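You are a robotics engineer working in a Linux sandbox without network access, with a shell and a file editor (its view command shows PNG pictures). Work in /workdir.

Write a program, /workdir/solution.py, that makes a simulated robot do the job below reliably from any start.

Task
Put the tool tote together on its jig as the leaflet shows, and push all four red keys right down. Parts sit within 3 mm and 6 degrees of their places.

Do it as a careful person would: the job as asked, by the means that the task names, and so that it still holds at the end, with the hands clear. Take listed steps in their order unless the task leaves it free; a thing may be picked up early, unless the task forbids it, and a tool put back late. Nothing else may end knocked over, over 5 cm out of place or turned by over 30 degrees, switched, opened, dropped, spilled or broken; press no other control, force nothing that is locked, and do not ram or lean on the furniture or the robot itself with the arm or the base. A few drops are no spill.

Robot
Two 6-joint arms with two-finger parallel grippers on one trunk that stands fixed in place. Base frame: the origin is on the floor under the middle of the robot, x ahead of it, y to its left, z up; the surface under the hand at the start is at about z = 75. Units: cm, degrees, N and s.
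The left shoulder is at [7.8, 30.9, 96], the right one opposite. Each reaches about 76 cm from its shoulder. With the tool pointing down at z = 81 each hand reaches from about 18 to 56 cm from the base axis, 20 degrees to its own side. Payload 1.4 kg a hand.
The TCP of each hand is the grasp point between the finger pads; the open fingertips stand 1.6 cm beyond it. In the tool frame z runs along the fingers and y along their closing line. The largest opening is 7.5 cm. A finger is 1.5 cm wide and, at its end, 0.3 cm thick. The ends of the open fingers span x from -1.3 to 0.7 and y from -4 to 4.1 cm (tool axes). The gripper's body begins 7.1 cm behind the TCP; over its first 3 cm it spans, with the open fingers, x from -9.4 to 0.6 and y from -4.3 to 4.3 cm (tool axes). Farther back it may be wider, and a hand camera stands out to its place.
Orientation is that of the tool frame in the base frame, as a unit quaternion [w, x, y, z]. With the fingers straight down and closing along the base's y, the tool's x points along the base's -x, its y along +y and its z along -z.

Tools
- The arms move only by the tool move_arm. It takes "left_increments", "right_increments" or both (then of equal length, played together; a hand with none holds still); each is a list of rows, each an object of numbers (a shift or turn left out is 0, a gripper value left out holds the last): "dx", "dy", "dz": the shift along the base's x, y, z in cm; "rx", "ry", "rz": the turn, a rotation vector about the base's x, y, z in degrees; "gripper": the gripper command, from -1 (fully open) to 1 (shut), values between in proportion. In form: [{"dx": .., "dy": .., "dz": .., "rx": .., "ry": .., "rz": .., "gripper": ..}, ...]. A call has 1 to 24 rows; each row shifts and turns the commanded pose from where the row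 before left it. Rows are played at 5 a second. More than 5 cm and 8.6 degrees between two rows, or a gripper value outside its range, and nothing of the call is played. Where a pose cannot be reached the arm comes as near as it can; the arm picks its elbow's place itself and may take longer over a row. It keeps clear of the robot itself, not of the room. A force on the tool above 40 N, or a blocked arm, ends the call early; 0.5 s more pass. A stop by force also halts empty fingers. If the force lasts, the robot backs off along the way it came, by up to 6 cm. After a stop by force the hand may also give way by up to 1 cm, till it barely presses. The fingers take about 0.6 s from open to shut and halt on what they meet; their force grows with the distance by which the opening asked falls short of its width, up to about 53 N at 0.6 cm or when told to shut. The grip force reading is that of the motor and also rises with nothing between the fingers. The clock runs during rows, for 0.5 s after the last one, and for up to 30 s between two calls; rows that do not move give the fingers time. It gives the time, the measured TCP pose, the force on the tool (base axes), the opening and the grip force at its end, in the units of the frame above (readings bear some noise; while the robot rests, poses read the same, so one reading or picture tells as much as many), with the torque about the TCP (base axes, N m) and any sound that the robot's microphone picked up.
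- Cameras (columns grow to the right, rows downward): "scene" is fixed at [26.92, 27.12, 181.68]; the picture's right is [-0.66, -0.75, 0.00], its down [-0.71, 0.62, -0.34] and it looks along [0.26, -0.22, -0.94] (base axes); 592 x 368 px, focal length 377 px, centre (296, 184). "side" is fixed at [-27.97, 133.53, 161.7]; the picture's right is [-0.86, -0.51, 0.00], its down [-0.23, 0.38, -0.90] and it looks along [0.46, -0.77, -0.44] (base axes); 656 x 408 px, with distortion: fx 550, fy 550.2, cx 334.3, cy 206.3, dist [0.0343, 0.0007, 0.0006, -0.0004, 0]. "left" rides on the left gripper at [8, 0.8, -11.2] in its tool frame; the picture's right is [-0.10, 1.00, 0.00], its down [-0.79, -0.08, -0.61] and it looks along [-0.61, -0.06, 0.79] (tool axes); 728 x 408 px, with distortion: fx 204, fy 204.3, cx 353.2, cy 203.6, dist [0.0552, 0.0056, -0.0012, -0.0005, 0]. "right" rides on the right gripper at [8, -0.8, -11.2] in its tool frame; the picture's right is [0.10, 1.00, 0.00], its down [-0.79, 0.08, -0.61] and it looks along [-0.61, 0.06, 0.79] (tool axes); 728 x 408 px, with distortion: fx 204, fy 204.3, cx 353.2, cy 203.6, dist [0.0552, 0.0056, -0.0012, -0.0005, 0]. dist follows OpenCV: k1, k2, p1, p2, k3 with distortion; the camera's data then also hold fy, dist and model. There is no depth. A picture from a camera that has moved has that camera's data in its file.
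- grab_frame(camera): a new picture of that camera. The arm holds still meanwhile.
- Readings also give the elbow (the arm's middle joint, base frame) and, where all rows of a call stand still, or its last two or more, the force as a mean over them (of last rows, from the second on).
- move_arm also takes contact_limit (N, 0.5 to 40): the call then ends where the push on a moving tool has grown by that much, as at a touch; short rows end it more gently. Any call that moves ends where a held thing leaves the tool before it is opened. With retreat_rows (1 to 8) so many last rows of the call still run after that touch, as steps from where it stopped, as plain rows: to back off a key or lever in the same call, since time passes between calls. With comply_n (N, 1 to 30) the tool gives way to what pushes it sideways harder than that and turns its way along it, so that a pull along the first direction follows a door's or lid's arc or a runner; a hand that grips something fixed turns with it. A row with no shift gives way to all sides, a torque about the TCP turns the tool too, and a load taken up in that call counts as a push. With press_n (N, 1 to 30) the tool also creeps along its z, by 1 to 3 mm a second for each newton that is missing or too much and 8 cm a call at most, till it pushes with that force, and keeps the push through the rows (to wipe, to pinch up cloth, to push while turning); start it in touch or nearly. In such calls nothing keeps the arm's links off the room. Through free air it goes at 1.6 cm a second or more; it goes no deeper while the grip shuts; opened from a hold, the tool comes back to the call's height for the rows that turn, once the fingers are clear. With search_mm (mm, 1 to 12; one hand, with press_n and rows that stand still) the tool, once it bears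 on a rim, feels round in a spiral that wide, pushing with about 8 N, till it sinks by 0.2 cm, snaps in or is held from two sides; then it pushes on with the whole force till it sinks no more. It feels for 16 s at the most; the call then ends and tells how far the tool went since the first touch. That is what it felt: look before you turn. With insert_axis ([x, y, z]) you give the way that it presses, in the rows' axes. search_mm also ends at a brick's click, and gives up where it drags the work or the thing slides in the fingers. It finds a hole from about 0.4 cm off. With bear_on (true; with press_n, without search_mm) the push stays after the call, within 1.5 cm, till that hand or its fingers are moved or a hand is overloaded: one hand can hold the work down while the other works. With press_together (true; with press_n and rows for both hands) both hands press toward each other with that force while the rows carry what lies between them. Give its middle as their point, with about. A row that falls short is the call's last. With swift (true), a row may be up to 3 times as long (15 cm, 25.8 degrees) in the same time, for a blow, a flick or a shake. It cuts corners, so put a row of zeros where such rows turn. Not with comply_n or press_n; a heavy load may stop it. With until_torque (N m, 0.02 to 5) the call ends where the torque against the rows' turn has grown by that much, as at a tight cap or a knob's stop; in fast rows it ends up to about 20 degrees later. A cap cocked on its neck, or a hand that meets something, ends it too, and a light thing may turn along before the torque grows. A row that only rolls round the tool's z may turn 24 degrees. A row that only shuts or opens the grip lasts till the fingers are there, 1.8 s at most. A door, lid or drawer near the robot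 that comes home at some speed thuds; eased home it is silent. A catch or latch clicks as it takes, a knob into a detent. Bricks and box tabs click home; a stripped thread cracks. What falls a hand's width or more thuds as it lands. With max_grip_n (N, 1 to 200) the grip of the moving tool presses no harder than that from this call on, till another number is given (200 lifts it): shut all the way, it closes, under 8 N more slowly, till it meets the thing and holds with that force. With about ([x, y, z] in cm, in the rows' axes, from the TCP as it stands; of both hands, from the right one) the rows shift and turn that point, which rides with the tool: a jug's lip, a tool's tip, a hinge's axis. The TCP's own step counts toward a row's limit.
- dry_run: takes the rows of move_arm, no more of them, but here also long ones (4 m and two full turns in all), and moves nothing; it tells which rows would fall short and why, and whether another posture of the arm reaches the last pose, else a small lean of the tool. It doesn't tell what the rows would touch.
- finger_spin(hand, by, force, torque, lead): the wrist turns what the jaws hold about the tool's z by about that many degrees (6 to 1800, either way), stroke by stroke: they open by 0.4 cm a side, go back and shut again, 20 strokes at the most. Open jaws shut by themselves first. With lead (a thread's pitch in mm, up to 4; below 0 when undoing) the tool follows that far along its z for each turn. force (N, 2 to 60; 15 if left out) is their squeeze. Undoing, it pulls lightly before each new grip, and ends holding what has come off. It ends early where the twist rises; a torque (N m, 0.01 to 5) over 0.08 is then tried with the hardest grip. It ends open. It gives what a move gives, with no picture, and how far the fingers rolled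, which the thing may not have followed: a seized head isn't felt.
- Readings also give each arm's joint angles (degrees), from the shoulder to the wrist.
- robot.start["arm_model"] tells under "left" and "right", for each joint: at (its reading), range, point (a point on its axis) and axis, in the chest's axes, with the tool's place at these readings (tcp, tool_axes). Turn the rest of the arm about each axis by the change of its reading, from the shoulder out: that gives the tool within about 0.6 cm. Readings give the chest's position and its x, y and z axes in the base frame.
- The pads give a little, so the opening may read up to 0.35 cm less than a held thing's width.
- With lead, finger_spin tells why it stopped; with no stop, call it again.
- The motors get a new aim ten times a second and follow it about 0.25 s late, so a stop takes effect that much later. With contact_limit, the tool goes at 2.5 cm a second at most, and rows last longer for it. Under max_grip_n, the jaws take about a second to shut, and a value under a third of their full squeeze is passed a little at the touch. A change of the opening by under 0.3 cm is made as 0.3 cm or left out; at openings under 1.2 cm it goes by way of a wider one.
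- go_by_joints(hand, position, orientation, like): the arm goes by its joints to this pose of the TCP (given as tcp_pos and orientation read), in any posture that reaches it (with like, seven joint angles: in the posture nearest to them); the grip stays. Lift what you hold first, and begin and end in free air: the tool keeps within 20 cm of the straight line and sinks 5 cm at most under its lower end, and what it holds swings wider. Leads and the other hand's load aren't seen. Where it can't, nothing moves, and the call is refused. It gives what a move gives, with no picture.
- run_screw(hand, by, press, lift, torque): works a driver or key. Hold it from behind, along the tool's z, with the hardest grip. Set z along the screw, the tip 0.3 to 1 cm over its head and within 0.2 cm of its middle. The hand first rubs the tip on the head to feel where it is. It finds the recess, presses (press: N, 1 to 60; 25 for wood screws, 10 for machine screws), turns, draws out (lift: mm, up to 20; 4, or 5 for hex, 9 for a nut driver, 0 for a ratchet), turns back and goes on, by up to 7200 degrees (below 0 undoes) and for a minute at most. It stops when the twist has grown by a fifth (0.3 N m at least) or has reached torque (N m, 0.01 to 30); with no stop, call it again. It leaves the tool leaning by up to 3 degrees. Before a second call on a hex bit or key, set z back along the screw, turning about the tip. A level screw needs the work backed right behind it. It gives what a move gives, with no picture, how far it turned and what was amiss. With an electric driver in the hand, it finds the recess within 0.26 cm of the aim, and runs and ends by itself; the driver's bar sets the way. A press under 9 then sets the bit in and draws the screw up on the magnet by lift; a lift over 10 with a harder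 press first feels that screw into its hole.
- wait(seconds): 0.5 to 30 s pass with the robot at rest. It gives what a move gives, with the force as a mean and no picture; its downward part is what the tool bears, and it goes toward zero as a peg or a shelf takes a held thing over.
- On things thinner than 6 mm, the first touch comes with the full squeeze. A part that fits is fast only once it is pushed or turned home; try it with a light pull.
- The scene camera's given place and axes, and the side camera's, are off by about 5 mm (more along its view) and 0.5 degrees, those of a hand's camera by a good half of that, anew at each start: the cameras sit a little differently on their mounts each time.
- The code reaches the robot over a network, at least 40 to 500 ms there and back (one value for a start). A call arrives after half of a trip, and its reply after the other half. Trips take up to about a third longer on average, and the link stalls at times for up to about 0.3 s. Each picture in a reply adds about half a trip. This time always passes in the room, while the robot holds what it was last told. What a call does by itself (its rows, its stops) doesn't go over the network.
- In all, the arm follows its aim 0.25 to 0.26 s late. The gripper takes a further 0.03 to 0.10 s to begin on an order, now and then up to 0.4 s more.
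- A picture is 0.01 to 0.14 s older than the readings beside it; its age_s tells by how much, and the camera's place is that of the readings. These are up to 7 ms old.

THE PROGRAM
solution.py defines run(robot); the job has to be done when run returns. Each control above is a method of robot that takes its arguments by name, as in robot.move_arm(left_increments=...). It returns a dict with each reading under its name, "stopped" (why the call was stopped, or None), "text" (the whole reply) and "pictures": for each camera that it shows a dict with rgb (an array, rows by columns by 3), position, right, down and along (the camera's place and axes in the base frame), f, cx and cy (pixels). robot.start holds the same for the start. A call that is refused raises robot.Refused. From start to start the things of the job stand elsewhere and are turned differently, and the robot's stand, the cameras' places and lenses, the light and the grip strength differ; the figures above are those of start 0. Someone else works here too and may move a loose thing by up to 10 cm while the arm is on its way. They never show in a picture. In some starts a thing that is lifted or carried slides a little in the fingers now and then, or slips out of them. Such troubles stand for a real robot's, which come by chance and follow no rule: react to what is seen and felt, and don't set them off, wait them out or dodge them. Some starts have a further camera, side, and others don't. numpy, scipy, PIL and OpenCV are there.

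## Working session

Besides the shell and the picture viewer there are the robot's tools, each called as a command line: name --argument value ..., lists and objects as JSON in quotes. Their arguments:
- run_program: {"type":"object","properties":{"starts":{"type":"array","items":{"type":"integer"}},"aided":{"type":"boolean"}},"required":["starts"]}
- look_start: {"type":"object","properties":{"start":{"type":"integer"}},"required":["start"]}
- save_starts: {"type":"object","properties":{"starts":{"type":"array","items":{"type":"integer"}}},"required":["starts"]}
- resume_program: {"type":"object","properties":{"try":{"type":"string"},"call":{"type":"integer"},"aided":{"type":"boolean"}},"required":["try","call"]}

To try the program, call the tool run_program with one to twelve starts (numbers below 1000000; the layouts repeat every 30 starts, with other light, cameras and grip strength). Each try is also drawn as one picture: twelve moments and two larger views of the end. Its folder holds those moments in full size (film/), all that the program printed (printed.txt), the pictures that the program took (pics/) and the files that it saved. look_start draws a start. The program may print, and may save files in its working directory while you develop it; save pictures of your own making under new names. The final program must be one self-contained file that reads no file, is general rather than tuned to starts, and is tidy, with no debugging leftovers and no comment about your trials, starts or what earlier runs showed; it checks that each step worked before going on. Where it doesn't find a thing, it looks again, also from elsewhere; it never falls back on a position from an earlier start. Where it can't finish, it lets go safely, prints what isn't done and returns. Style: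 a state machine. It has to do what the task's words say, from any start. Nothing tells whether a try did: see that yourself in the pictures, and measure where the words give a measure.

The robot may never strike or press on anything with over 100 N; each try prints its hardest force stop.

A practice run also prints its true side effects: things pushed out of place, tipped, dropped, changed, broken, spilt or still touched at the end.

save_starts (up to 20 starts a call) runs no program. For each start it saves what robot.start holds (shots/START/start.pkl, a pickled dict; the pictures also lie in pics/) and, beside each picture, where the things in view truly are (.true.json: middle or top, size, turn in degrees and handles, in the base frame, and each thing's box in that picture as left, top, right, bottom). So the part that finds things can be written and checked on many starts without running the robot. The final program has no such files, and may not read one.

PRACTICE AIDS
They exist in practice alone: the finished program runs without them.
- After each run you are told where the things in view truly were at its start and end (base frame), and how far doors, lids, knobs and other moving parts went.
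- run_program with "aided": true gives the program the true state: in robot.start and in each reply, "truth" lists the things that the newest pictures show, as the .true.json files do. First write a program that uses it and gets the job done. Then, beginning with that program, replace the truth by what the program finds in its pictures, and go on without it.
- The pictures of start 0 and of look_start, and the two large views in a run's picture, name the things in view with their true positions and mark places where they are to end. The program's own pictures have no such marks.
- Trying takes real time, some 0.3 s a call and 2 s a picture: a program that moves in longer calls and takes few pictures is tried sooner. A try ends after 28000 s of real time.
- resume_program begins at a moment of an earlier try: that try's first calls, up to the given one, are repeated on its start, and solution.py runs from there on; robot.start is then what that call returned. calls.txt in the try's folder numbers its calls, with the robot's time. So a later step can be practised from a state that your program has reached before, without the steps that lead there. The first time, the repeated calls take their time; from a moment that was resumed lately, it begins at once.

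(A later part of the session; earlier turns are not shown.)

```bash
cd /workdir; sed -n '/== fetch handle/,$p' runs/044_start14/log.txt | grep -v "look \|slide . *to" | awk '/ dry /{d++; if(d%20!=1) next} {print}' | cut -c1-200 | head -120
```

```text
[532] == fetch handle t=804
[534]  travel r (-27.70 -42.64 27.12) miss (-0.05 -0.16 0.17 | -0.5 -0.4 0.2) room 6
[538]  travel l (1.84 37.15 11.27) miss (0.20 -0.08 0.24 | 0.3 -0.1 0.1) room 15
[539]  find handle (2.25 44.17 0.81) [ 0.   -0.04  1.  ] yaw 180 true(2.2 44.1 0.8 y0 t0) est-true(0.05 0.07 0.01)
[539] == fetch handle t=818
[541]  travel l (0.15 44.10 4.40) miss (0.07 0.02 0.48 | -0.1 -1.0 -0.4) room 67
[542]  confirm handle (2.20 44.17 0.80) true(2.2 44.1 0.8 y0 t0) est-true(-0.00 0.07 0.00)
[545]  confirm handle (2.19 44.16 0.80) true(2.2 44.1 0.8 y0 t0) est-true(-0.01 0.06 -0.00)
[548]  grip l 0 -> 2.11
[548]  took left handle merit 0.96 open 4.4 []
[550]  watch handle at (2.20 44.24 -9.38 | 1.8 -1.3 90.0) inhand (-0.04 0.00 -0.05 | 0.1 0.2 0.5) true(2.2 44.2 2.9 y0 t2) est-true(-0.00 0.06 -0.08)
[550] == carry_over handle t=833
[550] ## handle, carry_over: no clear way for the left arm
[550] == recover handle t=833
[555]  travel r (-8.71 28.86 17.21) miss (-0.04 0.21 -0.45 | -0.0 0.3 -0.1) room 44
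[555]  observer (-14.91 16.24 16.16)
[557]  watch handle at (1.93 44.20 -9.47 | 2.1 -0.8 90.1) inhand (-0.03 0.01 -0.09 | 0.2 0.4 0.4) true(1.9 44.2 2.7 y0 t2) est-true(0.02 0.02 0.03)
[557] == carry_over handle t=862
[560]  travel r (-27.71 -42.59 27.09) miss (-0.18 0.09 0.06 | 0.4 -0.4 -0.2) room 6
[560] ## handle, carry_over: no clear way for the left arm
[560] == recover handle t=873
[566]  travel r (-11.24 28.70 17.09) miss (-0.07 0.26 0.08 | 0.3 -0.3 0.3) room 50
[566]  observer (-17.52 16.08 15.64)
[568]  watch handle at (1.66 44.14 -9.66 | 2.4 -0.2 90.2) inhand (-0.03 0.01 -0.08 | 0.2 0.4 0.2) true(1.6 44.1 2.5 y0 t2) est-true(0.04 0.05 0.05)
[568] == carry_over handle t=903
[572]  travel r (-27.72 -42.59 27.10) miss (-0.16 0.16 0.08 | 0.3 -0.2 -0.2) room 6
[572] ## handle, carry_over: no clear way for the left arm
[572] == recover handle t=915
[578]  travel r (-11.55 28.64 16.94) miss (-0.12 0.14 -0.17 | 0.1 0.2 0.3) room 51
[578]  observer (-17.77 16.14 15.64)
[580]  watch handle at (1.36 44.05 -9.86 | 2.7 0.5 90.2) inhand (-0.03 0.00 -0.08 | 0.2 0.4 0.1) true(1.3 44.0 2.3 y0 t3) est-true(0.04 0.06 0.05)
[580] == relay handle t=944
[584]  travel r (-27.70 -42.56 27.09) miss (-0.21 0.19 -0.01 | 0.2 0.0 -0.2) room 6
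[591] !! None ["left hand out of reach, approached as far as the arm can: row 7 (row 7: the arm can't take that pose from this posture; short by 0.4 cm and 1.0 degrees)", "left joints allow a turn abo
[591] ## handle, relay: the left arm was stopped: out of reach
[591] == recover handle t=990
[592]  observer None
[593]  watch handle at (-28.77 32.84 46.46 | -46.7 -24.6 78.3) inhand (-0.04 0.00 -0.07 | 0.2 0.4 0.0) true(-28.9 32.7 58.9 y1 t49) est-true(0.11 0.15 -0.24)
[593] == relay handle t=991
[597]  travel l (-3.58 40.99 3.36) miss (-0.09 0.07 -0.08 | 0.6 0.2 0.4) room 54
[598]  watch handle at (-1.94 40.98 -9.83 | -0.6 0.3 89.4) inhand (-0.04 0.00 -0.06 | 0.1 0.3 -0.0) true(-2.3 40.9 2.0 y0 t2) est-true(0.33 0.07 0.38)
[600]  watch handle at (-1.77 40.99 -10.61 | -0.5 -0.2 89.5) inhand (-0.04 0.00 -0.05 | 0.1 0.2 -0.0) true(-2.1 40.9 1.2 y0 t2) est-true(0.30 0.07 0.39)
[601]  slide l T to (-3.58 40.99 1.83) miss (-0.46 0.01 -0.49 | 0.1 1.4 0.1) F [-0.  1.  2.]
[602]  grip l 2.91 -> 2.89
[605]  travel l (1.68 33.99 11.38) miss (-0.06 -0.02 -0.20 | 0.2 -1.2 0.1) room 8
[606]  find handle (-1.80 40.99 0.78) [-0. -0.  1.] yaw 180 true(-1.8 41.0 0.8 y0 t0) est-true(0.00 -0.01 -0.02)
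[606] == fetch handle t=1010
[608]  travel l (-3.90 41.00 4.37) miss (0.19 0.08 -0.10 | -0.1 0.5 0.0) room 53
[609]  confirm handle (-1.80 40.99 0.79) true(-1.8 41.0 0.8 y0 t0) est-true(-0.00 -0.01 -0.01)
[613]  confirm handle (-1.81 41.00 0.79) true(-1.8 41.0 0.8 y0 t0) est-true(-0.01 -0.00 -0.01)
[615]  grip l 0 -> 2.11
[615]  took left handle merit 1.00 open 4.4 []
[617]  watch handle at (-1.80 40.95 -9.32 | 0.0 -0.1 89.7) inhand (0.12 0.01 -0.02 | 0.0 0.2 0.1) true(-1.8 40.9 2.9 y0 t0) est-true(-0.03 0.03 -0.01)
[617] == carry_over handle t=1026
[620]  travel l (-0.04 30.04 13.38) miss (-0.07 0.03 0.01 | -0.1 -1.1 0.5) room 15
[620] == fit_handle handle t=1032
[623]  travel r (-16.23 8.21 17.41) miss (-0.26 0.03 -0.30 | -0.5 0.4 -0.1) room 4
[623]  observer (-18.27 13.34 30.48)
[625]  watch handle at (0.07 28.61 0.00 | 0.1 1.1 -0.6) inhand (0.10 -0.00 -0.02 | 0.1 0.1 0.1) true(0.1 28.6 12.2 y-90 t1) est-true(-0.05 -0.00 0.01)
[629]  watch handle at (0.09 27.00 0.09 | 0.0 0.4 -0.2) inhand (0.10 -0.01 -0.01 | 0.1 0.1 0.2) true(0.1 27.0 12.3 y-90 t0) est-true(-0.02 -0.01 -0.01)
[630]  stroke f [-0. -0. -0.]  to (0.00 26.30 0.00 | at (-0.06 26.30 0.18 | 0.1 0.2 -0.3) F [ 0.  0. -0.]
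[631]  stroke f [-0. -0. -0.]  to (0.00 25.60 0.00 | at (-0.10 25.69 0.05 | 0.4 0.2 -0.2) F [ 0. -1. -1.]
[632]  stroke f [-0. -0. -0.]  to (0.00 24.99 0.00 | at (-0.11 25.06 0.07 | 0.3 0.1 -0.1) F [-0.  0. -2.]
[633]  stroke f [-0. -0. -0.]  to (0.00 24.36 0.00 | at (-0.11 24.56 0.08 | 0.5 0.4 -0.1) F [-2.  2. -1.]
[634]  stroke f [-0. -0. -0.]  to (0.00 24.35 0.00 | at (-0.08 24.51 0.07 | 0.4 0.3 -0.0) F [ 2.  0. -1.]
[635]  stroke f [-0. -1. -0.] W to (0.00 24.35 0.00 | at (-0.08 24.10 0.12 | -0.3 0.1 -0.0) F [-10.   1.  -4.]
[637]  watch handle at (-0.15 24.11 0.06 | -0.1 0.2 -0.0) inhand (0.11 -0.01 -0.02 | 0.1 0.2 0.2) true(-0.1 24.1 12.3 y-90 t0) est-true(-0.04 0.02 -0.04)
[638]  stroke f [-0. -0. -0.]  to (0.00 22.61 0.00 | at (-0.11 22.89 0.01 | 0.8 0.3 -0.1) F [-3.  1. -2.]
[639]  stroke f [-0. -0. -0.]  to (0.00 21.39 0.00 | at (-0.10 21.70 -0.00 | 0.8 0.3 -0.1) F [-10.   2.  -3.]
[640]  stroke f [-0. -0. -0.]  to (0.00 20.20 0.00 | at (-0.08 20.52 0.02 | 0.6 0.1 0.0) F [-3.  1. -1.]
[641]  stroke f [-0. -0. -0.]  to (0.00 19.02 0.00 | at (-0.06 19.29 -0.04 | 0.8 0.3 0.1) F [-2.  0. -1.]
[642]  stroke f [-0. -0. -0.]  to (0.00 17.85 0.00 | at (-0.04 18.22 -0.08 | 0.8 0.5 0.2) F [-10.   3.  -4.]
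[643]  stroke f [-0. -0. -0.]  to (0.00 17.85 0.00 | at (-0.06 17.97 -0.05 | 0.6 0.2 -0.1) F [-0.  0. -2.]
[645]  watch handle at (-0.07 17.98 0.12 | 0.6 0.1 -0.1) inhand (0.11 -0.01 -0.02 | 0.0 0.3 0.2) true(0.0 18.0 12.3 y-90 t1) est-true(-0.03 -0.05 0.03)
[646]  stroke f [-0. -0. -0.]  to (0.00 16.48 0.00 | at (-0.06 16.89 -0.08 | 0.8 0.2 0.0) F [-4.  1. -2.]
[647]  stroke f [-0. -0. -0.]  to (0.00 15.39 0.00 | at (-0.04 15.75 -0.14 | 0.9 0.2 0.0) F [-11.   4.  -3.]
[648]  stroke f [-0. -0. -0.]  to (0.00 14.25 0.00 | at (0.04 14.60 -0.12 | 0.8 0.1 0.1) F [-3.  2. -1.]
[649]  stroke f [-0. -0. -0.]  to (0.00 13.10 0.00 | at (0.12 13.53 -0.07 | 0.6 0.3 0.4) F [-2.  2. -2.]
[650]  stroke f [-0. -0. -0.]  to (0.00 12.03 0.00 | at (0.14 12.42 -0.15 | 0.6 0.7 0.5) F [-10.   4.  -3.]
[651]  stroke f [-0. -0. -0.]  to (0.00 11.43 0.00 | at (0.15 11.79 -0.10 | 0.6 0.3 0.6) F [-3.  2. -2.]
[652]  stroke f [-0. -0. -0.]  to (0.00 11.43 0.00 | at (0.08 11.61 -0.02 | 0.3 0.1 0.2) F [-0.  0. -2.]
[653]  stroke f [-0. -0. -0.]  to (0.00 11.43 0.00 | at (0.08 11.57 -0.03 | 0.3 -0.1 0.2) F [ 3. -0.  0.]
[655]  watch handle at (-0.01 11.65 0.01 | 0.2 -0.0 0.4) inhand (0.11 -0.02 -0.03 | 0.1 0.3 0.2) true(0.1 11.6 12.2 y-89 t0) est-true(-0.04 -0.02 0.02)
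[656]  grip l 3.3099999999999996 -> 3.31
[659] == regrip handle t=1086
[662]  travel r (-27.74 -42.55 27.10) miss (-0.09 -0.05 0.15 | -0.0 -0.7 -0.1) room 6
[666]  travel l (0.11 26.42 16.68) miss (-0.07 0.05 -0.18 | -0.1 0.2 -0.1) room 16
[667]  confirm handle (0.16 11.41 12.75) true(0.1 12.0 12.1 y-90 t4) est-true(0.06 -0.59 0.65)
[669]  confirm handle (0.17 11.41 12.75) true(0.1 12.0 12.1 y-90 t4) est-true(0.07 -0.59 0.65)
[672]  grip l 0 -> 2.07
[672]  took left handle merit 1.00 open 4.4 []
[672] == push_handle handle t=1104
[675]  travel r (-1.61 -6.86 21.08) miss (-0.03 0.27 -0.14 | -0.4 0.2 0.2) room 53
[675]  observer (-15.16 -4.24 22.65)
[676]  recapture right handle True 0.74 1
[677]  watch handle at (0.19 12.12 -0.18 | -3.3 -0.3 0.3) inhand (1.28 -0.01 0.84 | 0.3 -3.6 -1.1) true(0.1 12.1 12.1 y-90 t4) est-true(0.16 -0.01 -0.07)
[678]  stroke f [-0. -0. -0.]  to (0.00 10.64 0.00 | at (0.25 10.60 0.71 | -0.5 -0.3 0.1) F [-2.  0. -0.]
[679]  stroke f [-0. -0. -0.]  to (0.00 9.10 0.00 |  at (0.25 9.06 0.74 | -0.7 -0.5 0.1) F [-3.  1.  0.]
[680]  stroke f [-0. -0. -0.]  to (0.00 7.56 0.00 |  at (0.30 7.51 0.77 | -0.6 -0.4 0.2) F [-3.  2. -2.]
[681]  stroke f [-0. -0. -0.]  to (0.00 6.01 0.00 |  at (0.26 5.97 1.07 | -0.8 -0.5 0.1) F [-3. -0.  0.]
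[682]  stroke f [-0. -0. -0.]  to (0.00 5.75 0.00 |  at (0.25 5.64 0.86 | -0.9 -0.5 0.3) F [1. 1. 1.]
[683]  recapture right handle True 0.81 1
[684]  watch handle at (0.32 5.71 -0.44 | 3.5 -0.5 0.9) inhand (1.24 -0.02 0.82 | -0.0 0.8 -1.5) true(0.1 5.7 12.0 y-90 t3) est-true(0.29 -0.03 -0.23)
[691]  watch handle at (0.07 5.57 -0.12 | 0.9 -0.3 0.1) inhand (1.30 -0.03 0.76 | -0.2 1.7 -1.5) true(0.0 5.5 12.1 y-90 t1) est-true(0.15 0.01 -0.02)
[694]  watch handle at (0.07 5.60 -0.12 | 0.8 -0.4 -0.0) inhand (1.32 -0.02 0.73 | -0.3 2.5 -1.5) true(0.0 5.5 12.1 y-91 t1) est-true(0.14 0.04 -0.02)
[697]  watch handle at (0.07 5.61 -0.13 | 0.7 -0.2 0.1) inhand (1.29 -0.02 0.75 | -0.3 3.2 -1.4) true(0.0 5.6 12.2 y-90 t1) est-true(0.13 -0.05 -0.12)
[698]  stroke f [-0. -0. -0.]  to (0.00 4.91 0.00 |  at (0.14 4.98 0.01 | 0.1 -0.1 0.1) F [ 0. -0.  2.]
[699]  stroke f [-0. -0. -0.]  to (0.00 4.28 0.00 |  at (0.19 4.59 0.03 | 0.2 0.1 0.4) F [-2.  2.  1.]
[700]  stroke f [-0. -0. -0.]  to (0.00 3.89 0.00 |  at (0.29 4.43 -0.18 | 0.5 0.2 0.5) F [-3.  2.  1.]
[701]  stroke f [-0. -1. -0.] W to (0.00 3.73 0.00 |  at (0.28 4.37 -0.17 | 0.6 0.3 0.5) F [6. 2. 3.]
[702]  stroke f [-0. -2. -0.] W to (0.00 3.67 0.00 |  at (0.33 4.26 -0.08 | 0.5 0.1 0.6) F [10.  2.  3.]
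[703]  stroke f [-0. -3. -0.] W to (0.00 3.56 0.00 |  at (0.30 4.17 -0.22 | 0.7 -0.2 0.5) F [8. 4. 2.]
[704]  stroke f [-0. -4. -0.] W to (0.00 3.47 0.00 |  at (0.33 4.05 -0.11 | 0.4 0.1 0.6) F [0. 6. 0.]
[705]  stroke f [-0. -5. -0.] W to (0.00 3.35 0.00 |  at (0.36 3.95 -0.14 | 0.5 0.1 0.6) F [-1.  8. -0.]
[706]  stroke f [-0. -6. -0.] W to (0.00 3.35 0.00 |  at (0.31 3.86 -0.08 | 0.3 0.3 0.6) F [2. 8. 1.]
[707] !! stopped in row 12 (left hand): the held thing left the tool; the commanded pose is now the measured one ["left joints allow a turn about the tool's z of: [40.0, -200.0]", 'stopped in row 12 (
[707] ## handle, push_handle: the left arm was stopped: stopped in row 12 (left hand): the held thing left the tool; the commanded pose is now the measured one
[707] == recover handle t=1160
[710] == next_slot handle t=1162
[710] == search handle t=1162
```

```bash
cd /workdir && sed -n '/== release right key of the handle/,/== search/p' runs/044_start29/log.txt | cut -c1-230 | head -50; sed -n '/^\[655\]/,/^\[672\] ==/p' runs/044_start14/log.txt | grep "look" | cut -c1-330
```

```text
[756] == release right key of the handle t=1246
[757]  grip r 3.2699999999999996 -> 3.26
[759] look right fit 0.77 0.4s bottom:0.94 end:0.95 end:0.73 side:0.66 side:0.72 divider:0.26 divider:0.08 handle:0.76 key:0.23
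[760] look left fit 0.59 0.4s bottom:0.95 end:0.83 end:0.32 side:0.45 divider:0.00 divider:0.65 handle:0.42 key:0.79 key:0.19
[760] == seat_key right key of the handle t=1252 (-0.08 0.09 1.38 | -1.1 -0.0 0.5) true(-0.1 -12.1 12.8 y89 t0) est-true(0.02 0.09 1.38)
[761]  grip r 0 -> 0.0
[765]  travel l (-22.94 52.28 27.21) miss (-0.18 -0.16 -0.01 | -0.1 -0.3 0.3) room 6
[769]  travel r (-0.08 -12.61 20.52) miss (0.03 0.03 -0.01 | 0.0 0.2 -0.1) room 8
[770] look right fit 0.78 0.3s end:0.89 side:0.50 side:0.61 divider:0.06 handle:0.81 key:0.42
[771]  slide r  to (-0.08 -12.31 18.82) miss (-0.03 0.12 -0.10 | -0.3 0.2 -0.2) F [-0. -1.  1.]
[772]  slide r  to (-0.08 -12.31 18.82) miss (0.01 -0.08 -0.02 | 0.2 -0.2 0.2) F [1. 0. 1.]
[773] look right fit 0.77 0.2s end:0.87 side:0.47 side:0.54 divider:0.13 handle:0.63 key:0.43
[774]  press [ 0.   2.4  4.8  8.4 12.  12.  12.   7.2  3.6  0. ] miss (0.03 -0.09 0.27 | -0.2 -0.4 -0.1) F [ 0.  0. -2.] true(-0.1 -12.2 12.8 y89 t0) est-true(0.03 0.18 1.35)
[776] look right fit 0.79 0.2s end:0.91 side:0.47 side:0.58 divider:0.09 handle:0.79 key:0.45
[776] == check_fit right key of the handle t=1279 (-0.07 0.07 1.39 | -0.8 0.0 0.4) true(-0.1 -12.2 12.8 y89 t0) est-true(0.03 0.17 1.39)
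[778]  travel r (0.37 -12.25 18.64) miss (-0.10 -0.16 0.14 | -0.2 0.6 0.3) room 15
[779] look right fit 0.73 0.5s bottom:0.91 end:0.88 end:0.41 side:0.59 side:0.63 divider:0.23 divider:0.39 handle:0.49 key:0.77 key:0.35 key:0.75
[783]  travel r (1.02 -22.57 15.91) miss (-0.04 -0.18 0.30 | 0.1 0.3 -0.0) room 24
[784] look right fit 0.72 0.3s bottom:0.49 end:0.68 side:0.74 divider:0.05 handle:0.54 key:0.35 key:0.34
[784] ## right key of the handle, check_fit: the right key of the handle is not in its place
[784] == recover right key of the handle t=1291
[786] look right fit 0.74 0.3s bottom:0.59 end:0.68 side:0.45 divider:0.22 divider:0.25 handle:0.43 key:0.26
[786] == next_slot right key of the handle t=1294
[786] == search right key of the handle t=1294
[655] look left fit 0.84 0.4s bottom:0.27 end:0.75 end:0.41 handle:0.79
[658] look left fit 0.79 0.4s bottom:0.76 end:0.80 end:0.54 side:0.27 side:0.55 divider:0.51 handle:0.85
[659] look right fit 0.53 0.4s bottom:0.87 end:0.42 end:0.68 side:0.54 handle:0.04 key:0.73 key:0.82
[667] look left fit 0.82 0.4s bottom:0.20 end:0.79 end:0.69 handle:0.31 key:0.97
[669] look left fit 0.80 0.4s bottom:0.35 end:0.72 end:0.70 handle:0.14 key:0.94 key:0.07
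```

```bash
cd /workdir && sed -n '/== fetch right divider/,/== carry_over right div/p;/== fetch left divider/,/== carry_over left div/p' runs/044_start17/log.txt | cut -c1-230 | head -70
```

```text
[437] == fetch right divider t=675
[441]  travel r (-27.90 -48.78 27.20) miss (-0.23 0.20 0.06 | 0.3 0.2 0.3) room 6
[444]  travel l (3.48 33.50 7.76) miss (0.04 0.12 -0.13 | -0.0 0.4 0.0) room 68
[445] look left fit 0.64 0.4s bottom:0.82 end:0.93 divider:0.31 handle:0.13 key:0.76 key:0.97
[445]  confirm divider (4.76 33.09 -0.08) true(5.0 34.5 2.4 y0 t0) est-true(-0.18 -1.43 -0.08)
[447] ## right divider, fetch: something holds the left arm back
[447] == recover right divider t=694
[449] look left fit 0.62 0.4s bottom:0.84 end:0.78 end:0.86 divider:0.02 handle:0.25 key:0.72
[449]  find divider (5.06 28.94 -0.04) [-0.01  0.01  1.  ] yaw 180 true(5.0 29.0 2.4 y0 t0) est-true(0.04 -0.04 -0.04)
[449] == next_slot right divider t=696
[449] == fetch right divider t=696
[451]  travel l (4.96 28.06 12.82) miss (-0.20 -0.15 -0.20 | -0.1 0.6 -0.3) room 22
[452] look left fit 0.84 0.4s bottom:0.74 end:0.95 end:0.79 divider:0.59 key:0.72 key:0.92 key:0.78
[452]  find divider (5.05 28.80 -0.14) [-0.01  0.04  1.  ] yaw -179 true(5.0 29.0 2.4 y0 t0) est-true(0.03 -0.09 -0.14)
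[452] == fetch right divider t=702
[454]  travel l (3.49 29.03 7.67) miss (0.16 0.06 0.28 | -0.0 -0.4 0.1) room 64
[455] look left fit 0.74 0.3s bottom:0.90 end:0.96 divider:0.75 handle:0.29 key:0.68
[455]  confirm divider (5.04 28.86 -0.13) true(5.0 29.0 2.4 y0 t0) est-true(0.03 -0.06 -0.13)
[456]  slide l  to (4.49 29.02 4.33) miss (-0.05 -0.05 -0.21 | -0.0 0.4 0.0) F [0. 0. 2.]
[457] look left fit 0.72 0.3s bottom:0.96 end:0.95 divider:0.74 handle:0.23 key:0.73
[457]  confirm divider (5.04 28.88 -0.13) true(5.0 29.0 2.4 y0 t0) est-true(0.02 -0.04 -0.13)
[458]  slide l  to (4.48 29.02 4.33) miss (-0.04 -0.08 -0.09 | -0.1 0.1 0.1) F [-5.  1.  0.]
[459]  grip l 0 -> 0.72
[459]  took left divider merit 1.00 open 3.0 []
[460]  slide l  to (4.57 29.06 6.65) miss (0.12 0.03 0.33 | -0.4 -0.4 0.0) F [ 1.  1. -0.]
[461] look left fit 0.74 0.3s bottom:0.82 end:1.00 divider:0.59 handle:0.32 key:0.70
[461]  watch divider at (4.94 32.50 -2.05 | -1.6 -0.1 0.2) inhand (0.14 -0.01 0.03 | 0.1 0.0 0.0) true(4.9 29.0 4.3 y0 t1) est-true(0.02 -0.03 -0.15)
[461] == carry_over right divider t=714
[499] == fetch left divider t=766
[503]  travel l (-27.48 51.58 26.95) miss (0.23 0.33 0.31 | 0.2 0.4 -0.1) room 7
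[506]  travel r (-22.49 19.51 6.79) miss (0.22 0.21 0.15 | 0.4 -0.3 -0.0) room 49
[507] look right fit 0.67 0.2s divider:0.12 handle:0.28 key:0.82
[507] ## left divider, fetch: the divider is no longer where it was
[507] == recover left divider t=786
[509] look right fit 0.77 0.2s handle:0.15 key:0.90 key:0.99
[509]  find divider (8.73 34.66 0.39) [ 0.05  1.   -0.03] yaw -168 true(6.7 34.4 2.4 y0 t0) est-true(1.55 2.61 -2.08)
[509] == next_slot left divider t=790
[509] == fetch left divider t=790
[513]  travel r (-28.00 -48.74 27.18) miss (-0.31 0.27 -0.10 | 0.1 0.0 -0.3) room 6
[515]  travel l (1.27 28.62 4.61) miss (-0.07 0.07 -0.03 | -0.3 0.3 -0.1) room 15
[516] look left fit 0.86 0.3s key:0.79 key:0.76
[516]  find divider (6.76 34.53 -0.03) [ 0.01 -0.02  1.  ] yaw 180 true(6.7 34.4 2.4 y0 t0) est-true(0.08 0.07 -0.03)
[516] ## left divider, fetch: no way to take the divider
[516] == recover left divider t=807
[518] look left fit 0.88 0.3s bottom:0.47 divider:0.94 key:0.78 key:0.78
[518] == next_slot left divider t=810
[518] == fetch left divider t=810
[521]  travel l (6.87 33.55 12.85) miss (0.11 0.01 0.16 | 0.3 -0.2 -0.1) room 17
[522] look left fit 0.34 0.1s handle:0.09
[522]  find divider (6.71 34.59 0.00) [-0.01  0.04  1.  ] yaw -1 true(6.7 34.4 2.4 y0 t0) est-true(0.04 0.10 -0.00)
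[522] == fetch left divider t=819
[524]  travel l (5.26 34.39 7.83) miss (0.15 0.09 0.07 | -0.1 -0.0 -0.2) room 70
[525] look left fit 0.76 0.2s end:0.80 divider:0.68 handle:0.22
[525]  confirm divider (6.70 34.54 0.01) true(6.7 34.4 2.4 y0 t0) est-true(0.03 0.07 0.01)
[526]  slide l  to (6.23 34.42 4.48) miss (-0.07 -0.08 -0.26 | -0.0 0.5 0.1) F [-6. -1.  1.]
[527] look left fit 0.69 0.2s end:0.60 divider:0.51 handle:0.21
[527]  confirm divider (6.69 34.50 0.01) true(6.7 34.4 2.4 y0 t0) est-true(0.02 0.05 0.01)
[528]  slide l  to (6.21 34.40 4.48) miss (-0.01 -0.11 -0.16 | -0.2 0.0 -0.1) F [ 0.  0. -1.]
[529]  slide l  to (6.21 34.40 4.48) miss (0.02 -0.04 0.15 | 0.0 -0.1 -0.1) F [-6. -1.  3.]
[530]  slide l  to (6.21 34.40 4.48) miss (0.02 0.06 0.13 | 0.1 0.1 -0.1) F [ 3.  0. -1.]
[531]  grip l 0 -> 0.72
[531]  took left divider merit 0.70 open 3.0 []
[532]  slide l  to (6.17 34.30 6.54) miss (0.11 0.05 0.17 | 0.1 -0.4 0.0) F [ 0.  0. -0.]
[533] look left fit 0.77 0.2s end:0.93 divider:0.59 handle:0.19
[533]  watch divider at (6.62 30.97 -1.81 | 0.9 1.1 -0.7) inhand (-0.12 -0.01 -0.07 | 0.2 -0.2 -0.1) true(6.6 34.4 4.4 y0 t2) est-true(-0.03 -0.01 -0.01)
[533] == carry_over left divider t=832
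```

```bash
cd /workdir && grep -n "find divider\|find side\|find end" runs/04[34]*/log.txt | cut -c1-170; grep "divider" runs/044_start17/log.txt | grep look | head -12 | cut -c1-200
```

```text
runs/043_start28/log.txt:271:[232]  find divider (5.66 29.04 0.01) [-0.    0.01  1.  ] yaw -179 true(5.0 29.0 2.4 y0 t0) est-true(0.65 0.05 0.01)
runs/044_start17/log.txt:256:[248]  find divider (4.66 32.91 -0.13) [0.05 0.   1.  ] yaw 160 true(5.0 34.5 2.4 y0 t0) est-true(-0.23 -1.63 -0.13)
runs/044_start17/log.txt:274:[272]  find divider (-21.49 -8.38 0.59) [ 0.11  0.78 -0.61] yaw 98 true(5.0 29.0 2.4 y0 t0) est-true(-24.63 -36.95 -3.28)
runs/044_start17/log.txt:307:[301]  find divider (-24.35 22.60 -0.89) [ 0.14 -0.31  0.94] yaw -87 true(5.0 29.0 2.4 y0 t0) est-true(-28.62 -6.04 -1.03)
runs/044_start17/log.txt:466:[449]  find divider (5.06 28.94 -0.04) [-0.01  0.01  1.  ] yaw 180 true(5.0 29.0 2.4 y0 t0) est-true(0.04 -0.04 -0.04)
runs/044_start17/log.txt:471:[452]  find divider (5.05 28.80 -0.14) [-0.01  0.04  1.  ] yaw -179 true(5.0 29.0 2.4 y0 t0) est-true(0.03 -0.09 -0.14)
runs/044_start17/log.txt:539:[509]  find divider (8.73 34.66 0.39) [ 0.05  1.   -0.03] yaw -168 true(6.7 34.4 2.4 y0 t0) est-true(1.55 2.61 -2.08)
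runs/044_start17/log.txt:545:[516]  find divider (6.76 34.53 -0.03) [ 0.01 -0.02  1.  ] yaw 180 true(6.7 34.4 2.4 y0 t0) est-true(0.08 0.07 -0.03)
runs/044_start17/log.txt:553:[522]  find divider (6.71 34.59 0.00) [-0.01  0.04  1.  ] yaw -1 true(6.7 34.4 2.4 y0 t0) est-true(0.04 0.10 -0.00)
runs/044_start25/log.txt:38:[38]  find end (4.98 22.29 0.03) [0. 0. 1.] yaw -0 true(5.0 22.2 7.3 y90 t0) est-true(-0.05 0.06 0.03)
runs/044_start25/log.txt:241:[229]  find divider (5.07 29.15 -0.03) [-0.01 -0.03  1.  ] yaw 180 true(5.0 29.0 2.4 y0 t0) est-true(0.05 0.08 -0.03)
[6] look right fit 0.86 0.7s bottom:0.94 end:0.77 end:0.79 side:0.88 side:0.76 divider:0.94 divider:0.86
[9] look right fit 0.83 0.8s bottom:0.93 end:0.71 end:0.64 side:0.92 side:0.61 divider:0.92 divider:0.95
[14] look left fit 0.86 0.7s bottom:0.91 end:0.72 end:0.67 side:0.97 side:0.79 divider:0.95 divider:0.95
[17] look left fit 0.86 0.6s bottom:0.88 end:0.74 end:0.73 divider:0.94 divider:0.78
[18] look left fit 0.85 0.3s bottom:0.90 end:0.66 end:0.73 divider:0.97 divider:0.80
[21] look left fit 0.83 0.4s bottom:0.80 end:0.61 side:0.54 side:0.00 divider:0.92 divider:0.89 key:0.89 key:0.83 key:0.62 key:0.44
[24] look left fit 0.79 0.5s bottom:0.92 end:0.78 end:0.79 divider:0.75 divider:0.93 handle:0.17 key:0.97 key:0.96
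[27] look left fit 0.85 0.3s bottom:0.87 end:0.74 divider:0.96 divider:0.85 handle:0.28
[29] look left fit 0.77 0.3s bottom:0.94 end:0.71 divider:0.68 divider:0.79 handle:0.47
[35] look left fit 0.80 0.3s bottom:0.88 end:0.55 divider:0.82 divider:0.76 handle:0.36
[46] look left fit 0.80 0.3s bottom:0.85 end:0.49 end:0.61 divider:0.84 divider:0.76 handle:0.48
[49] look left fit 0.81 0.4s bottom:0.84 end:0.54 end:0.72 divider:0.83 divider:1.00 handle:0.47 key:1.00
```

```bash
cd /workdir && grep -B6 "^\[248\]  find divider\|^\[272\]  find divider" runs/044_start17/log.txt | grep "look\|find" | cut -c1-170; grep -B8 "^\[232\]  find divider" runs/043_start28/log.txt | grep "look\|find" | cut -c1-170;  grep -B8 "^\[229\]  find divider\|^\[38\]  find end" runs/044_start25/log.txt | grep "look\|find" | cut -c1-170; cat src/30_view.py | sed -n 1,75p
```

```text
[248] look left fit 0.66 0.5s bottom:0.85 end:0.90 handle:0.13 key:0.72 key:0.84 key:0.81 key:0.04
[248]  find divider (4.66 32.91 -0.13) [0.05 0.   1.  ] yaw 160 true(5.0 34.5 2.4 y0 t0) est-true(-0.23 -1.63 -0.13)
[268] look right fit 0.85 0.3s bottom:0.77 end:0.87 key:0.52 key:0.92
[268]  find key (-12.79 -3.20 0.66) [-0.02  1.   -0.  ] yaw 16 true(-12.8 -3.1 0.7 y165 t90) est-true(0.01 -0.10 -0.04)
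[272] look right fit 0.67 0.4s bottom:0.72 end:0.89 end:0.75 side:0.71 side:1.00 divider:0.65 handle:0.13 key:0.78 key:0.86
[272]  find divider (-21.49 -8.38 0.59) [ 0.11  0.78 -0.61] yaw 98 true(5.0 29.0 2.4 y0 t0) est-true(-24.63 -36.95 -3.28)
[226] look left fit 0.62 0.5s bottom:0.80 end:0.71 divider:0.61 handle:0.28 key:0.83 key:0.01 key:0.76
[229] look left fit 0.53 0.3s divider:0.63 handle:0.11 key:0.60 key:0.66
[232] look left fit 0.58 0.4s bottom:0.88 end:0.68 divider:0.82 handle:0.15 key:0.87 key:0.80 key:0.79
[232]  find divider (5.66 29.04 0.01) [-0.    0.01  1.  ] yaw -179 true(5.0 29.0 2.4 y0 t0) est-true(0.65 0.05 0.01)
[34] look left fit 0.84 0.4s bottom:0.83 end:0.62 key:0.76 key:1.00
[34]  find key (-10.40 12.85 0.70) [-0.  1.  0.] yaw 77 true(-10.4 13.0 0.7 y71 t90) est-true(-0.00 -0.15 -0.00)
[38] look left fit 0.69 0.2s bottom:0.66 end:0.74 side:0.77 side:0.81
[38]  find end (4.98 22.29 0.03) [0. 0. 1.] yaw -0 true(5.0 22.2 7.3 y90 t0) est-true(-0.05 0.06 0.03)
[221] look left fit 0.88 0.3s bottom:0.99 end:0.69 key:0.72 key:0.92
[224] look left fit 0.89 0.3s bottom:0.96 end:0.73 key:0.91 key:0.91
[229] look left fit 0.84 0.2s bottom:0.96 divider:0.76 key:0.86 key:0.95 key:0.91
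[229]  find divider (5.07 29.15 -0.03) [-0.01 -0.03  1.  ] yaw 180 true(5.0 29.0 2.4 y0 t0) est-true(0.05 0.08 -0.03)

# ---------------------------------------------------------------- pictures

# Log red over green, log green over blue, and log brightness of each material.
TONES = dict(blue=(-0.10, 0.0, -0.35), pine=(0.10, 0.27, 0.1), cherry=(0.40, 0.37, -0.35),
             red=(0.62, 0.28, -0.45), walnut=(0.20, 0.20, -0.6), white=(0.02, 0.08, 0.5),
             beech=(0.19, 0.36, -0.15), black=(0.0, 0.04, -1.0))
# Range of hue in degrees, and range of saturation.
COLOURS = dict(red=(8, 34, 0.36, 2), cherry=(35, 54, 0.39, 0.9), walnut=(33, 57, 0.12, 0.39),
               pine=(57, 90, 0.15, 0.38), beech=(54, 72, 0.33, 0.7))
TO_TONE = np.array([[1, 0, 1 / 3], [-1, 1, 1 / 3], [0, -1, 1 / 3]], np.float32)
TONE_WEIGHTS = np.array([2.0, 2.0, 1.0])


def sample(image, pixels):
    flat = pixels.reshape(-1, 2).astype(np.float32)
    grid = np.resize(flat, (len(flat) // 1024 + 1, 1024, 2))
    values = cv2.remap(image, grid[..., 0], grid[..., 1], cv2.INTER_LINEAR, borderMode=cv2.BORDER_REPLICATE)
    return values.reshape(-1, *image.shape[2:])[:len(flat)].reshape(pixels.shape[:-1] + image.shape[2:])


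def cast(solids, origin, rays):
    """Distance to the first of the (shape, pose) solids on each ray, its index and its normal."""
    reach, which, normals = np.full(len(rays), np.inf), np.full(len(rays), -1), np.zeros((len(rays), 3))
    for i, (shape, frame) in enumerate(solids):
        turn = frame[:3, :3]
        met, faces = shape.cast((origin - frame[:3, 3]) @ turn, rays @ turn)
        nearer = met < reach
        reach[nearer], which[nearer], normals[nearer] = met[nearer], i, faces[nearer] @ turn.T
    return reach, which, normals


class Lens:
    """How a camera at a pose maps points to pixels."""

    def __init__(self, picture):
        self.size = np.array(picture["rgb"].shape[1::-1])
        self.focal = np.array([picture["f"], picture.get("fy", picture["f"])])
        self.centre = np.array([picture["cx"], picture["cy"]]) - 0.5
        self.distortion = picture.get("dist", (0, 0, 0, 0, 0))
        axes = np.array([picture["right"], picture["down"], picture["along"]]).T
        self.pose = pose(Rotation.from_matrix(axes).as_matrix(), picture["position"])

    def distort(self, flat):
        k1, k2, p1, p2, k3 = self.distortion
        a, b = flat[..., 0], flat[..., 1]
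        r = a * a + b * b
        gain = 1 + r * (k1 + r * (k2 + r * k3))
        return np.stack([a * gain + 2 * p1 * a * b + p2 * (r + 2 * a * a),
                         b * gain + 2 * p2 * a * b + p1 * (r + 2 * b * b)], -1)

    def project(self, points, camera=None):
        """Pixels of points; what lies behind the camera falls far outside the picture."""
        local = carry(inverse(self.pose if camera is None else camera), points)
        flat = np.where(local[..., 2:] > 0.5, local[..., :2] / np.maximum(local[..., 2:], 0.5), 9)
        return self.distort(np.clip(flat, -9, 9)) * self.focal + self.centre

    def rays(self, pixels):
        wanted = (pixels - self.centre) / self.focal
        flat = wanted.copy()
        for _ in range(12):
            flat += 0.7 * (wanted - self.distort(flat))
        rays = np.c_[flat, np.ones(len(flat))] @ self.pose[:3, :3].T
        return rays / np.linalg.norm(rays, axis=1, keepdims=True)

    def contains(self, pixels, margin=2):
        return ((pixels > margin) & (pixels < self.size - 1 - margin)).all(-1)

    def grid(self, stride):
        return np.stack(np.meshgrid(*[np.arange(0.0, n, stride) for n in self.size]), -1)


class View(Lens):
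    """One picture, and how well the model agrees with it: as a whole, and for each body."""
```

```bash
cd /workdir && sed -n 75,163p src/30_view.py; cat dev/ov.py; grep -n "def load" -A12 dev/dbg.py; python dev/ov.py 044_start17 248r 272r
```

```text
    def __init__(self, picture):
        super().__init__(picture)
        self.smooth = cv2.GaussianBlur(picture["rgb"].astype(np.float32) + 12, (0, 0), 0.6)
        self.tone = np.log(self.smooth) @ TO_TONE
        self.glare = (picture["rgb"] > 248).sum(2).astype(np.float32)
        self.tint, self.fit, self.shares = np.zeros(2), 0.0, {}

    def looks_like(self, material):
        """Where the picture has a material's colour; glare takes the red out of it first."""
        first, second = (self.tone[..., k] - self.tint[k] for k in (0, 1))
        first = np.where((self.glare > 0) & (first > 0.21), np.maximum(first, TONES[material][0]), first)
        hue, saturation = np.arctan2(second, first) / DEG, np.hypot(first, second)
        hue_from, hue_to, palest, deepest = COLOURS[material]
        return (hue > hue_from) & (hue < hue_to) & (saturation > palest) & (saturation < deepest)

    def gradient(self, points, normals):
        """Pixels that each point's image moves along its normal per cm that the point moves."""
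        moved = self.project(points + 0.01 * np.eye(3)[:, None]) - self.project(points)
        return 100 * (moved * normals).sum(2).T

    def edges(self, solids, wanted):
        """Visible edge points, about 3 pixels apart: solid, index, place, pixel and normal."""
        found = []
        for i in wanted:
            shape, frame = solids[i]
            points = carry(frame, shape.points)
            pixels = self.project(points)
            along = 100 * (self.project(carry(frame, shape.points + 0.01 * shape.tangents)) - pixels)
            scale = np.linalg.norm(along, axis=1)
            share = np.minimum(scale * shape.lengths / 3, 1) * self.contains(pixels)
            k = np.flatnonzero(np.diff(np.floor(np.cumsum(share)), prepend=0) > 0)
            found.append((np.full(len(k), i), k, points[k], pixels[k], along[k, ::-1] * (-1, 1) / scale[k, None]))
        found = [np.concatenate(column) for column in zip(*found)]
        sight = found[2] - self.pose[:3, 3]
        far = np.linalg.norm(sight, axis=1)
        clear = cast(solids, self.pose[:3, 3], sight / far[:, None])[0] > far - 0.03
        return [column[clear] for column in found]

    def expected_step(self, solids, pixels, normals):
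        """The model's change of tone across each edge; whether it knows both sides, and
        1 or -1 where the edge leads off or onto the black hand."""
        both = np.vstack([pixels - 1.2 * normals, pixels + 1.2 * normals])
        _, which, faces = cast(solids, self.pose[:3, 3], self.rays(both))
        tones = np.array([TONES[shape.material] for shape, _ in solids])[which]
        black = ((which >= 0) & (tones[:, 2] == TONES["black"][2])).reshape(2, -1)
        tones[:, 2] += 0.45 * (faces[:, 2] - 1)
        tones, known = tones.reshape(2, -1, 3), (which >= 0).reshape(2, -1).all(0)
        return (tones[1] - tones[0]) * TONE_WEIGHTS, known, black[0] * 1 - black[1]

    def find_edges(self, solids, pixels, normals, reach, blind):
        """Offsets and strengths of the three likeliest real edges along each normal."""
        per_pixel = 1 if reach > 6 else 2
        offsets = np.arange(-(reach + 1) * per_pixel, (reach + 1) * per_pixel + 1) / per_pixel
        line = pixels[:, None] + offsets[:, None] * normals[:, None]
        aside = 1.5 * normals[:, None, ::-1] * (1, -1)
        profile = sum(sample(self.smooth, line + k * aside) for k in (-1, 0, 1)) / 3
        inner, span = slice(per_pixel, -per_pixel), 2 * per_pixel
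        level = cv2.GaussianBlur(profile, (0, 1), 3 * per_pixel)[:, inner]
        step = (profile[:, span:] - profile[:, :-span]) / level @ TO_TONE * TONE_WEIGHTS
        expected, known, lighter = self.expected_step(solids, pixels, normals)
        hue = np.linalg.norm(expected[:, :2], axis=1)
        agreeing = np.maximum(np.einsum("nsk,nk->ns", step[..., :2], expected[:, :2] / (hue[:, None] + 1e-6)), 0)
        coloured = np.minimum(np.hypot(agreeing, step[..., 2]), 2.5 * agreeing)
        shaded = np.where(np.abs(expected[:, 2:]) > 0.25, step[..., 2] * np.sign(expected[:, 2:]), np.abs(step[..., 2]))
        shaded = np.maximum(shaded - 0.5 * np.linalg.norm(step[..., :2], axis=2), 0)
        score = np.where(known[:, None], np.where(hue[:, None] > 0.15, coloured, shaded), np.linalg.norm(step, axis=2))
        score = np.where(lighter[:, None], np.maximum(step[..., 2] * lighter[:, None], 0), score)
        score *= (sample(blind, line[:, inner]) < 0.01) | (sample(blind, pixels) > 1.5)[:, None]
        a, b, c = score[:, :-2], score[:, 1:-1], score[:, 2:]
        peak = (b > a) & (b >= c) & (b > 0.05) & (a > 0) & (c > 0)
        places = offsets[inner][1:-1] + peak * 0.5 * (a - c) / np.minimum(a - 2 * b + c, -1e-9) / per_pixel
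        best = np.argsort(-b * peak, axis=1)[:, :3]
        plain = (~known | (hue > 0.15) | (np.abs(expected[:, 2]) > 0.25)) & (sample(self.glare, line).min(1) < 2)
        return np.take_along_axis(places, best, 1), np.take_along_axis(b * peak, best, 1), plain

    def blind_spot(self, solids):
        """2 where the given solids cover the picture, 1 in a rim around that, else 0."""
        cover = np.zeros(self.size[::-1], np.uint8)
        for shape, frame in solids:
            for points in shape.corners:
                pairs = (points[:, None] + points).reshape(-1, 3) / 2
                pixels = self.project(carry(frame, pairs))
                pixels = pixels[(np.abs(pixels) < 2000).all(1)]
                if len(pixels) > 2:
                    cv2.fillConvexPoly(cover, cv2.convexHull(pixels.round().astype(np.int32)), 1)
        kernel = np.ones((5, 5), np.uint8)
        return (cv2.dilate(cover, kernel) + cv2.erode(cover, kernel)).astype(np.float32)

"""ov.py run n[,scale (centred on held part)|,x,y,scale|,X,Y,Z,scale] ...  -> v/a.png   (n: call number; suffix r = raw, p = before the fit)"""
import sys; sys.path.insert(0,'/workdir/dev')
from dbg import *
import glob
run=glob.glob('/workdir/runs/'+sys.argv[1]+'*')[0]; ims=[]; W,H=728,408
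for a in sys.argv[2:]:
    q=a.split(','); n=int(q[0].rstrip('rp')); have=sorted(int(f[-8:-4]) for f in glob.glob(run+'/L/0*.pkl')+glob.glob(run+'/L/1*.pkl')); n=max([h for h in have if h<=n] or have[:1])
    w,arm,v,d=load(run,n,'pre' if 'p' in q[0] else 'post')
    if len(q) in (2,5):
        c=centre_of([a.held for a in w.arms if a.held][0])[None,:3,3] if len(q)==2 else np.array([[float(t) for t in q[1:4]]])
        x,y=np.array([727,407])-v.project(c)[0]; sc=float(q[-1])
    else: x,y,sc=[float(t) for t in q[1:]] if len(q)>1 else (363.5,203.5,1)
    M=np.array([[-sc,0,W/2-.5+sc*(727-x)],[0,-sc,H/2-.5+sc*(407-y)]],float)
    im=cv2.warpAffine(np.ascontiguousarray((255*(v.rgb[:,:,::-1]/255.)**.7).astype(np.uint8)),M,(W,H),flags=cv2.INTER_CUBIC)
    if 'r' not in q[0]:
        so=w.solids(arm); wh,k,X_,u,nn=v.edges(so,range(len(so)-1))
        for p,i in zip((u@M[:,:2].T+M[:,2]).round().astype(int),wh):
            c=(0,255,0) if i>=len(w.fixed) else (255,255,0)
            if sc>1.5: cv2.circle(im,tuple(map(int,p)),1,c,-1)
            elif 0<=p[0]<W and 0<=p[1]<H: im[p[1],p[0]]=c
    cv2.putText(im,f'{n} {arm.name}',(5,15),0,0.5,(0,255,255),1); ims.append(im)
if len(ims)>1 and len(ims)%2: ims.append(ims[0]*0)
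cv2.imwrite('/workdir/v/a.png',np.vstack([np.hstack(ims[i:i+2]) for i in range(0,len(ims),2)]))
46:def load(run,n,which='post',w=None):
47-    w=w or pickle.load(open(f'{run}/L/world.pkl','rb')); d=pickle.load(open(f'{run}/L/{int(n):04d}.pkl','rb')); th=w.parts+w.arms
48-    w.arms[0].other,w.arms[1].other=w.arms[::-1]; w.cov=d[which][0]; w.carriage,w.palm=carriage_shape(),palm_shape()
49-    for t,st in zip(th,d[which][1]):
50-        for k,v in st.items():
51-            if isinstance(v,str) and v=='keep': continue
52-            setattr(t,k,th[v[1]] if isinstance(v,tuple) and len(v)==2 and isinstance(v[0],str) and v[0]=='ref' else v)
53-    pic=d['pic']; pic['rgb']=cv2.imdecode(pic['png'],1); v=View(pic); v.rgb=pic['rgb']; arm=[a for a in w.arms if a.name==d['arm']][0]; v.pose=arm.camera
54-    class Rb:
55-        def grab_frame(s,camera): return dict(pictures={camera:pic})
56-    arm.robot=Rb()
57-    return w,arm,v,d
58-
```

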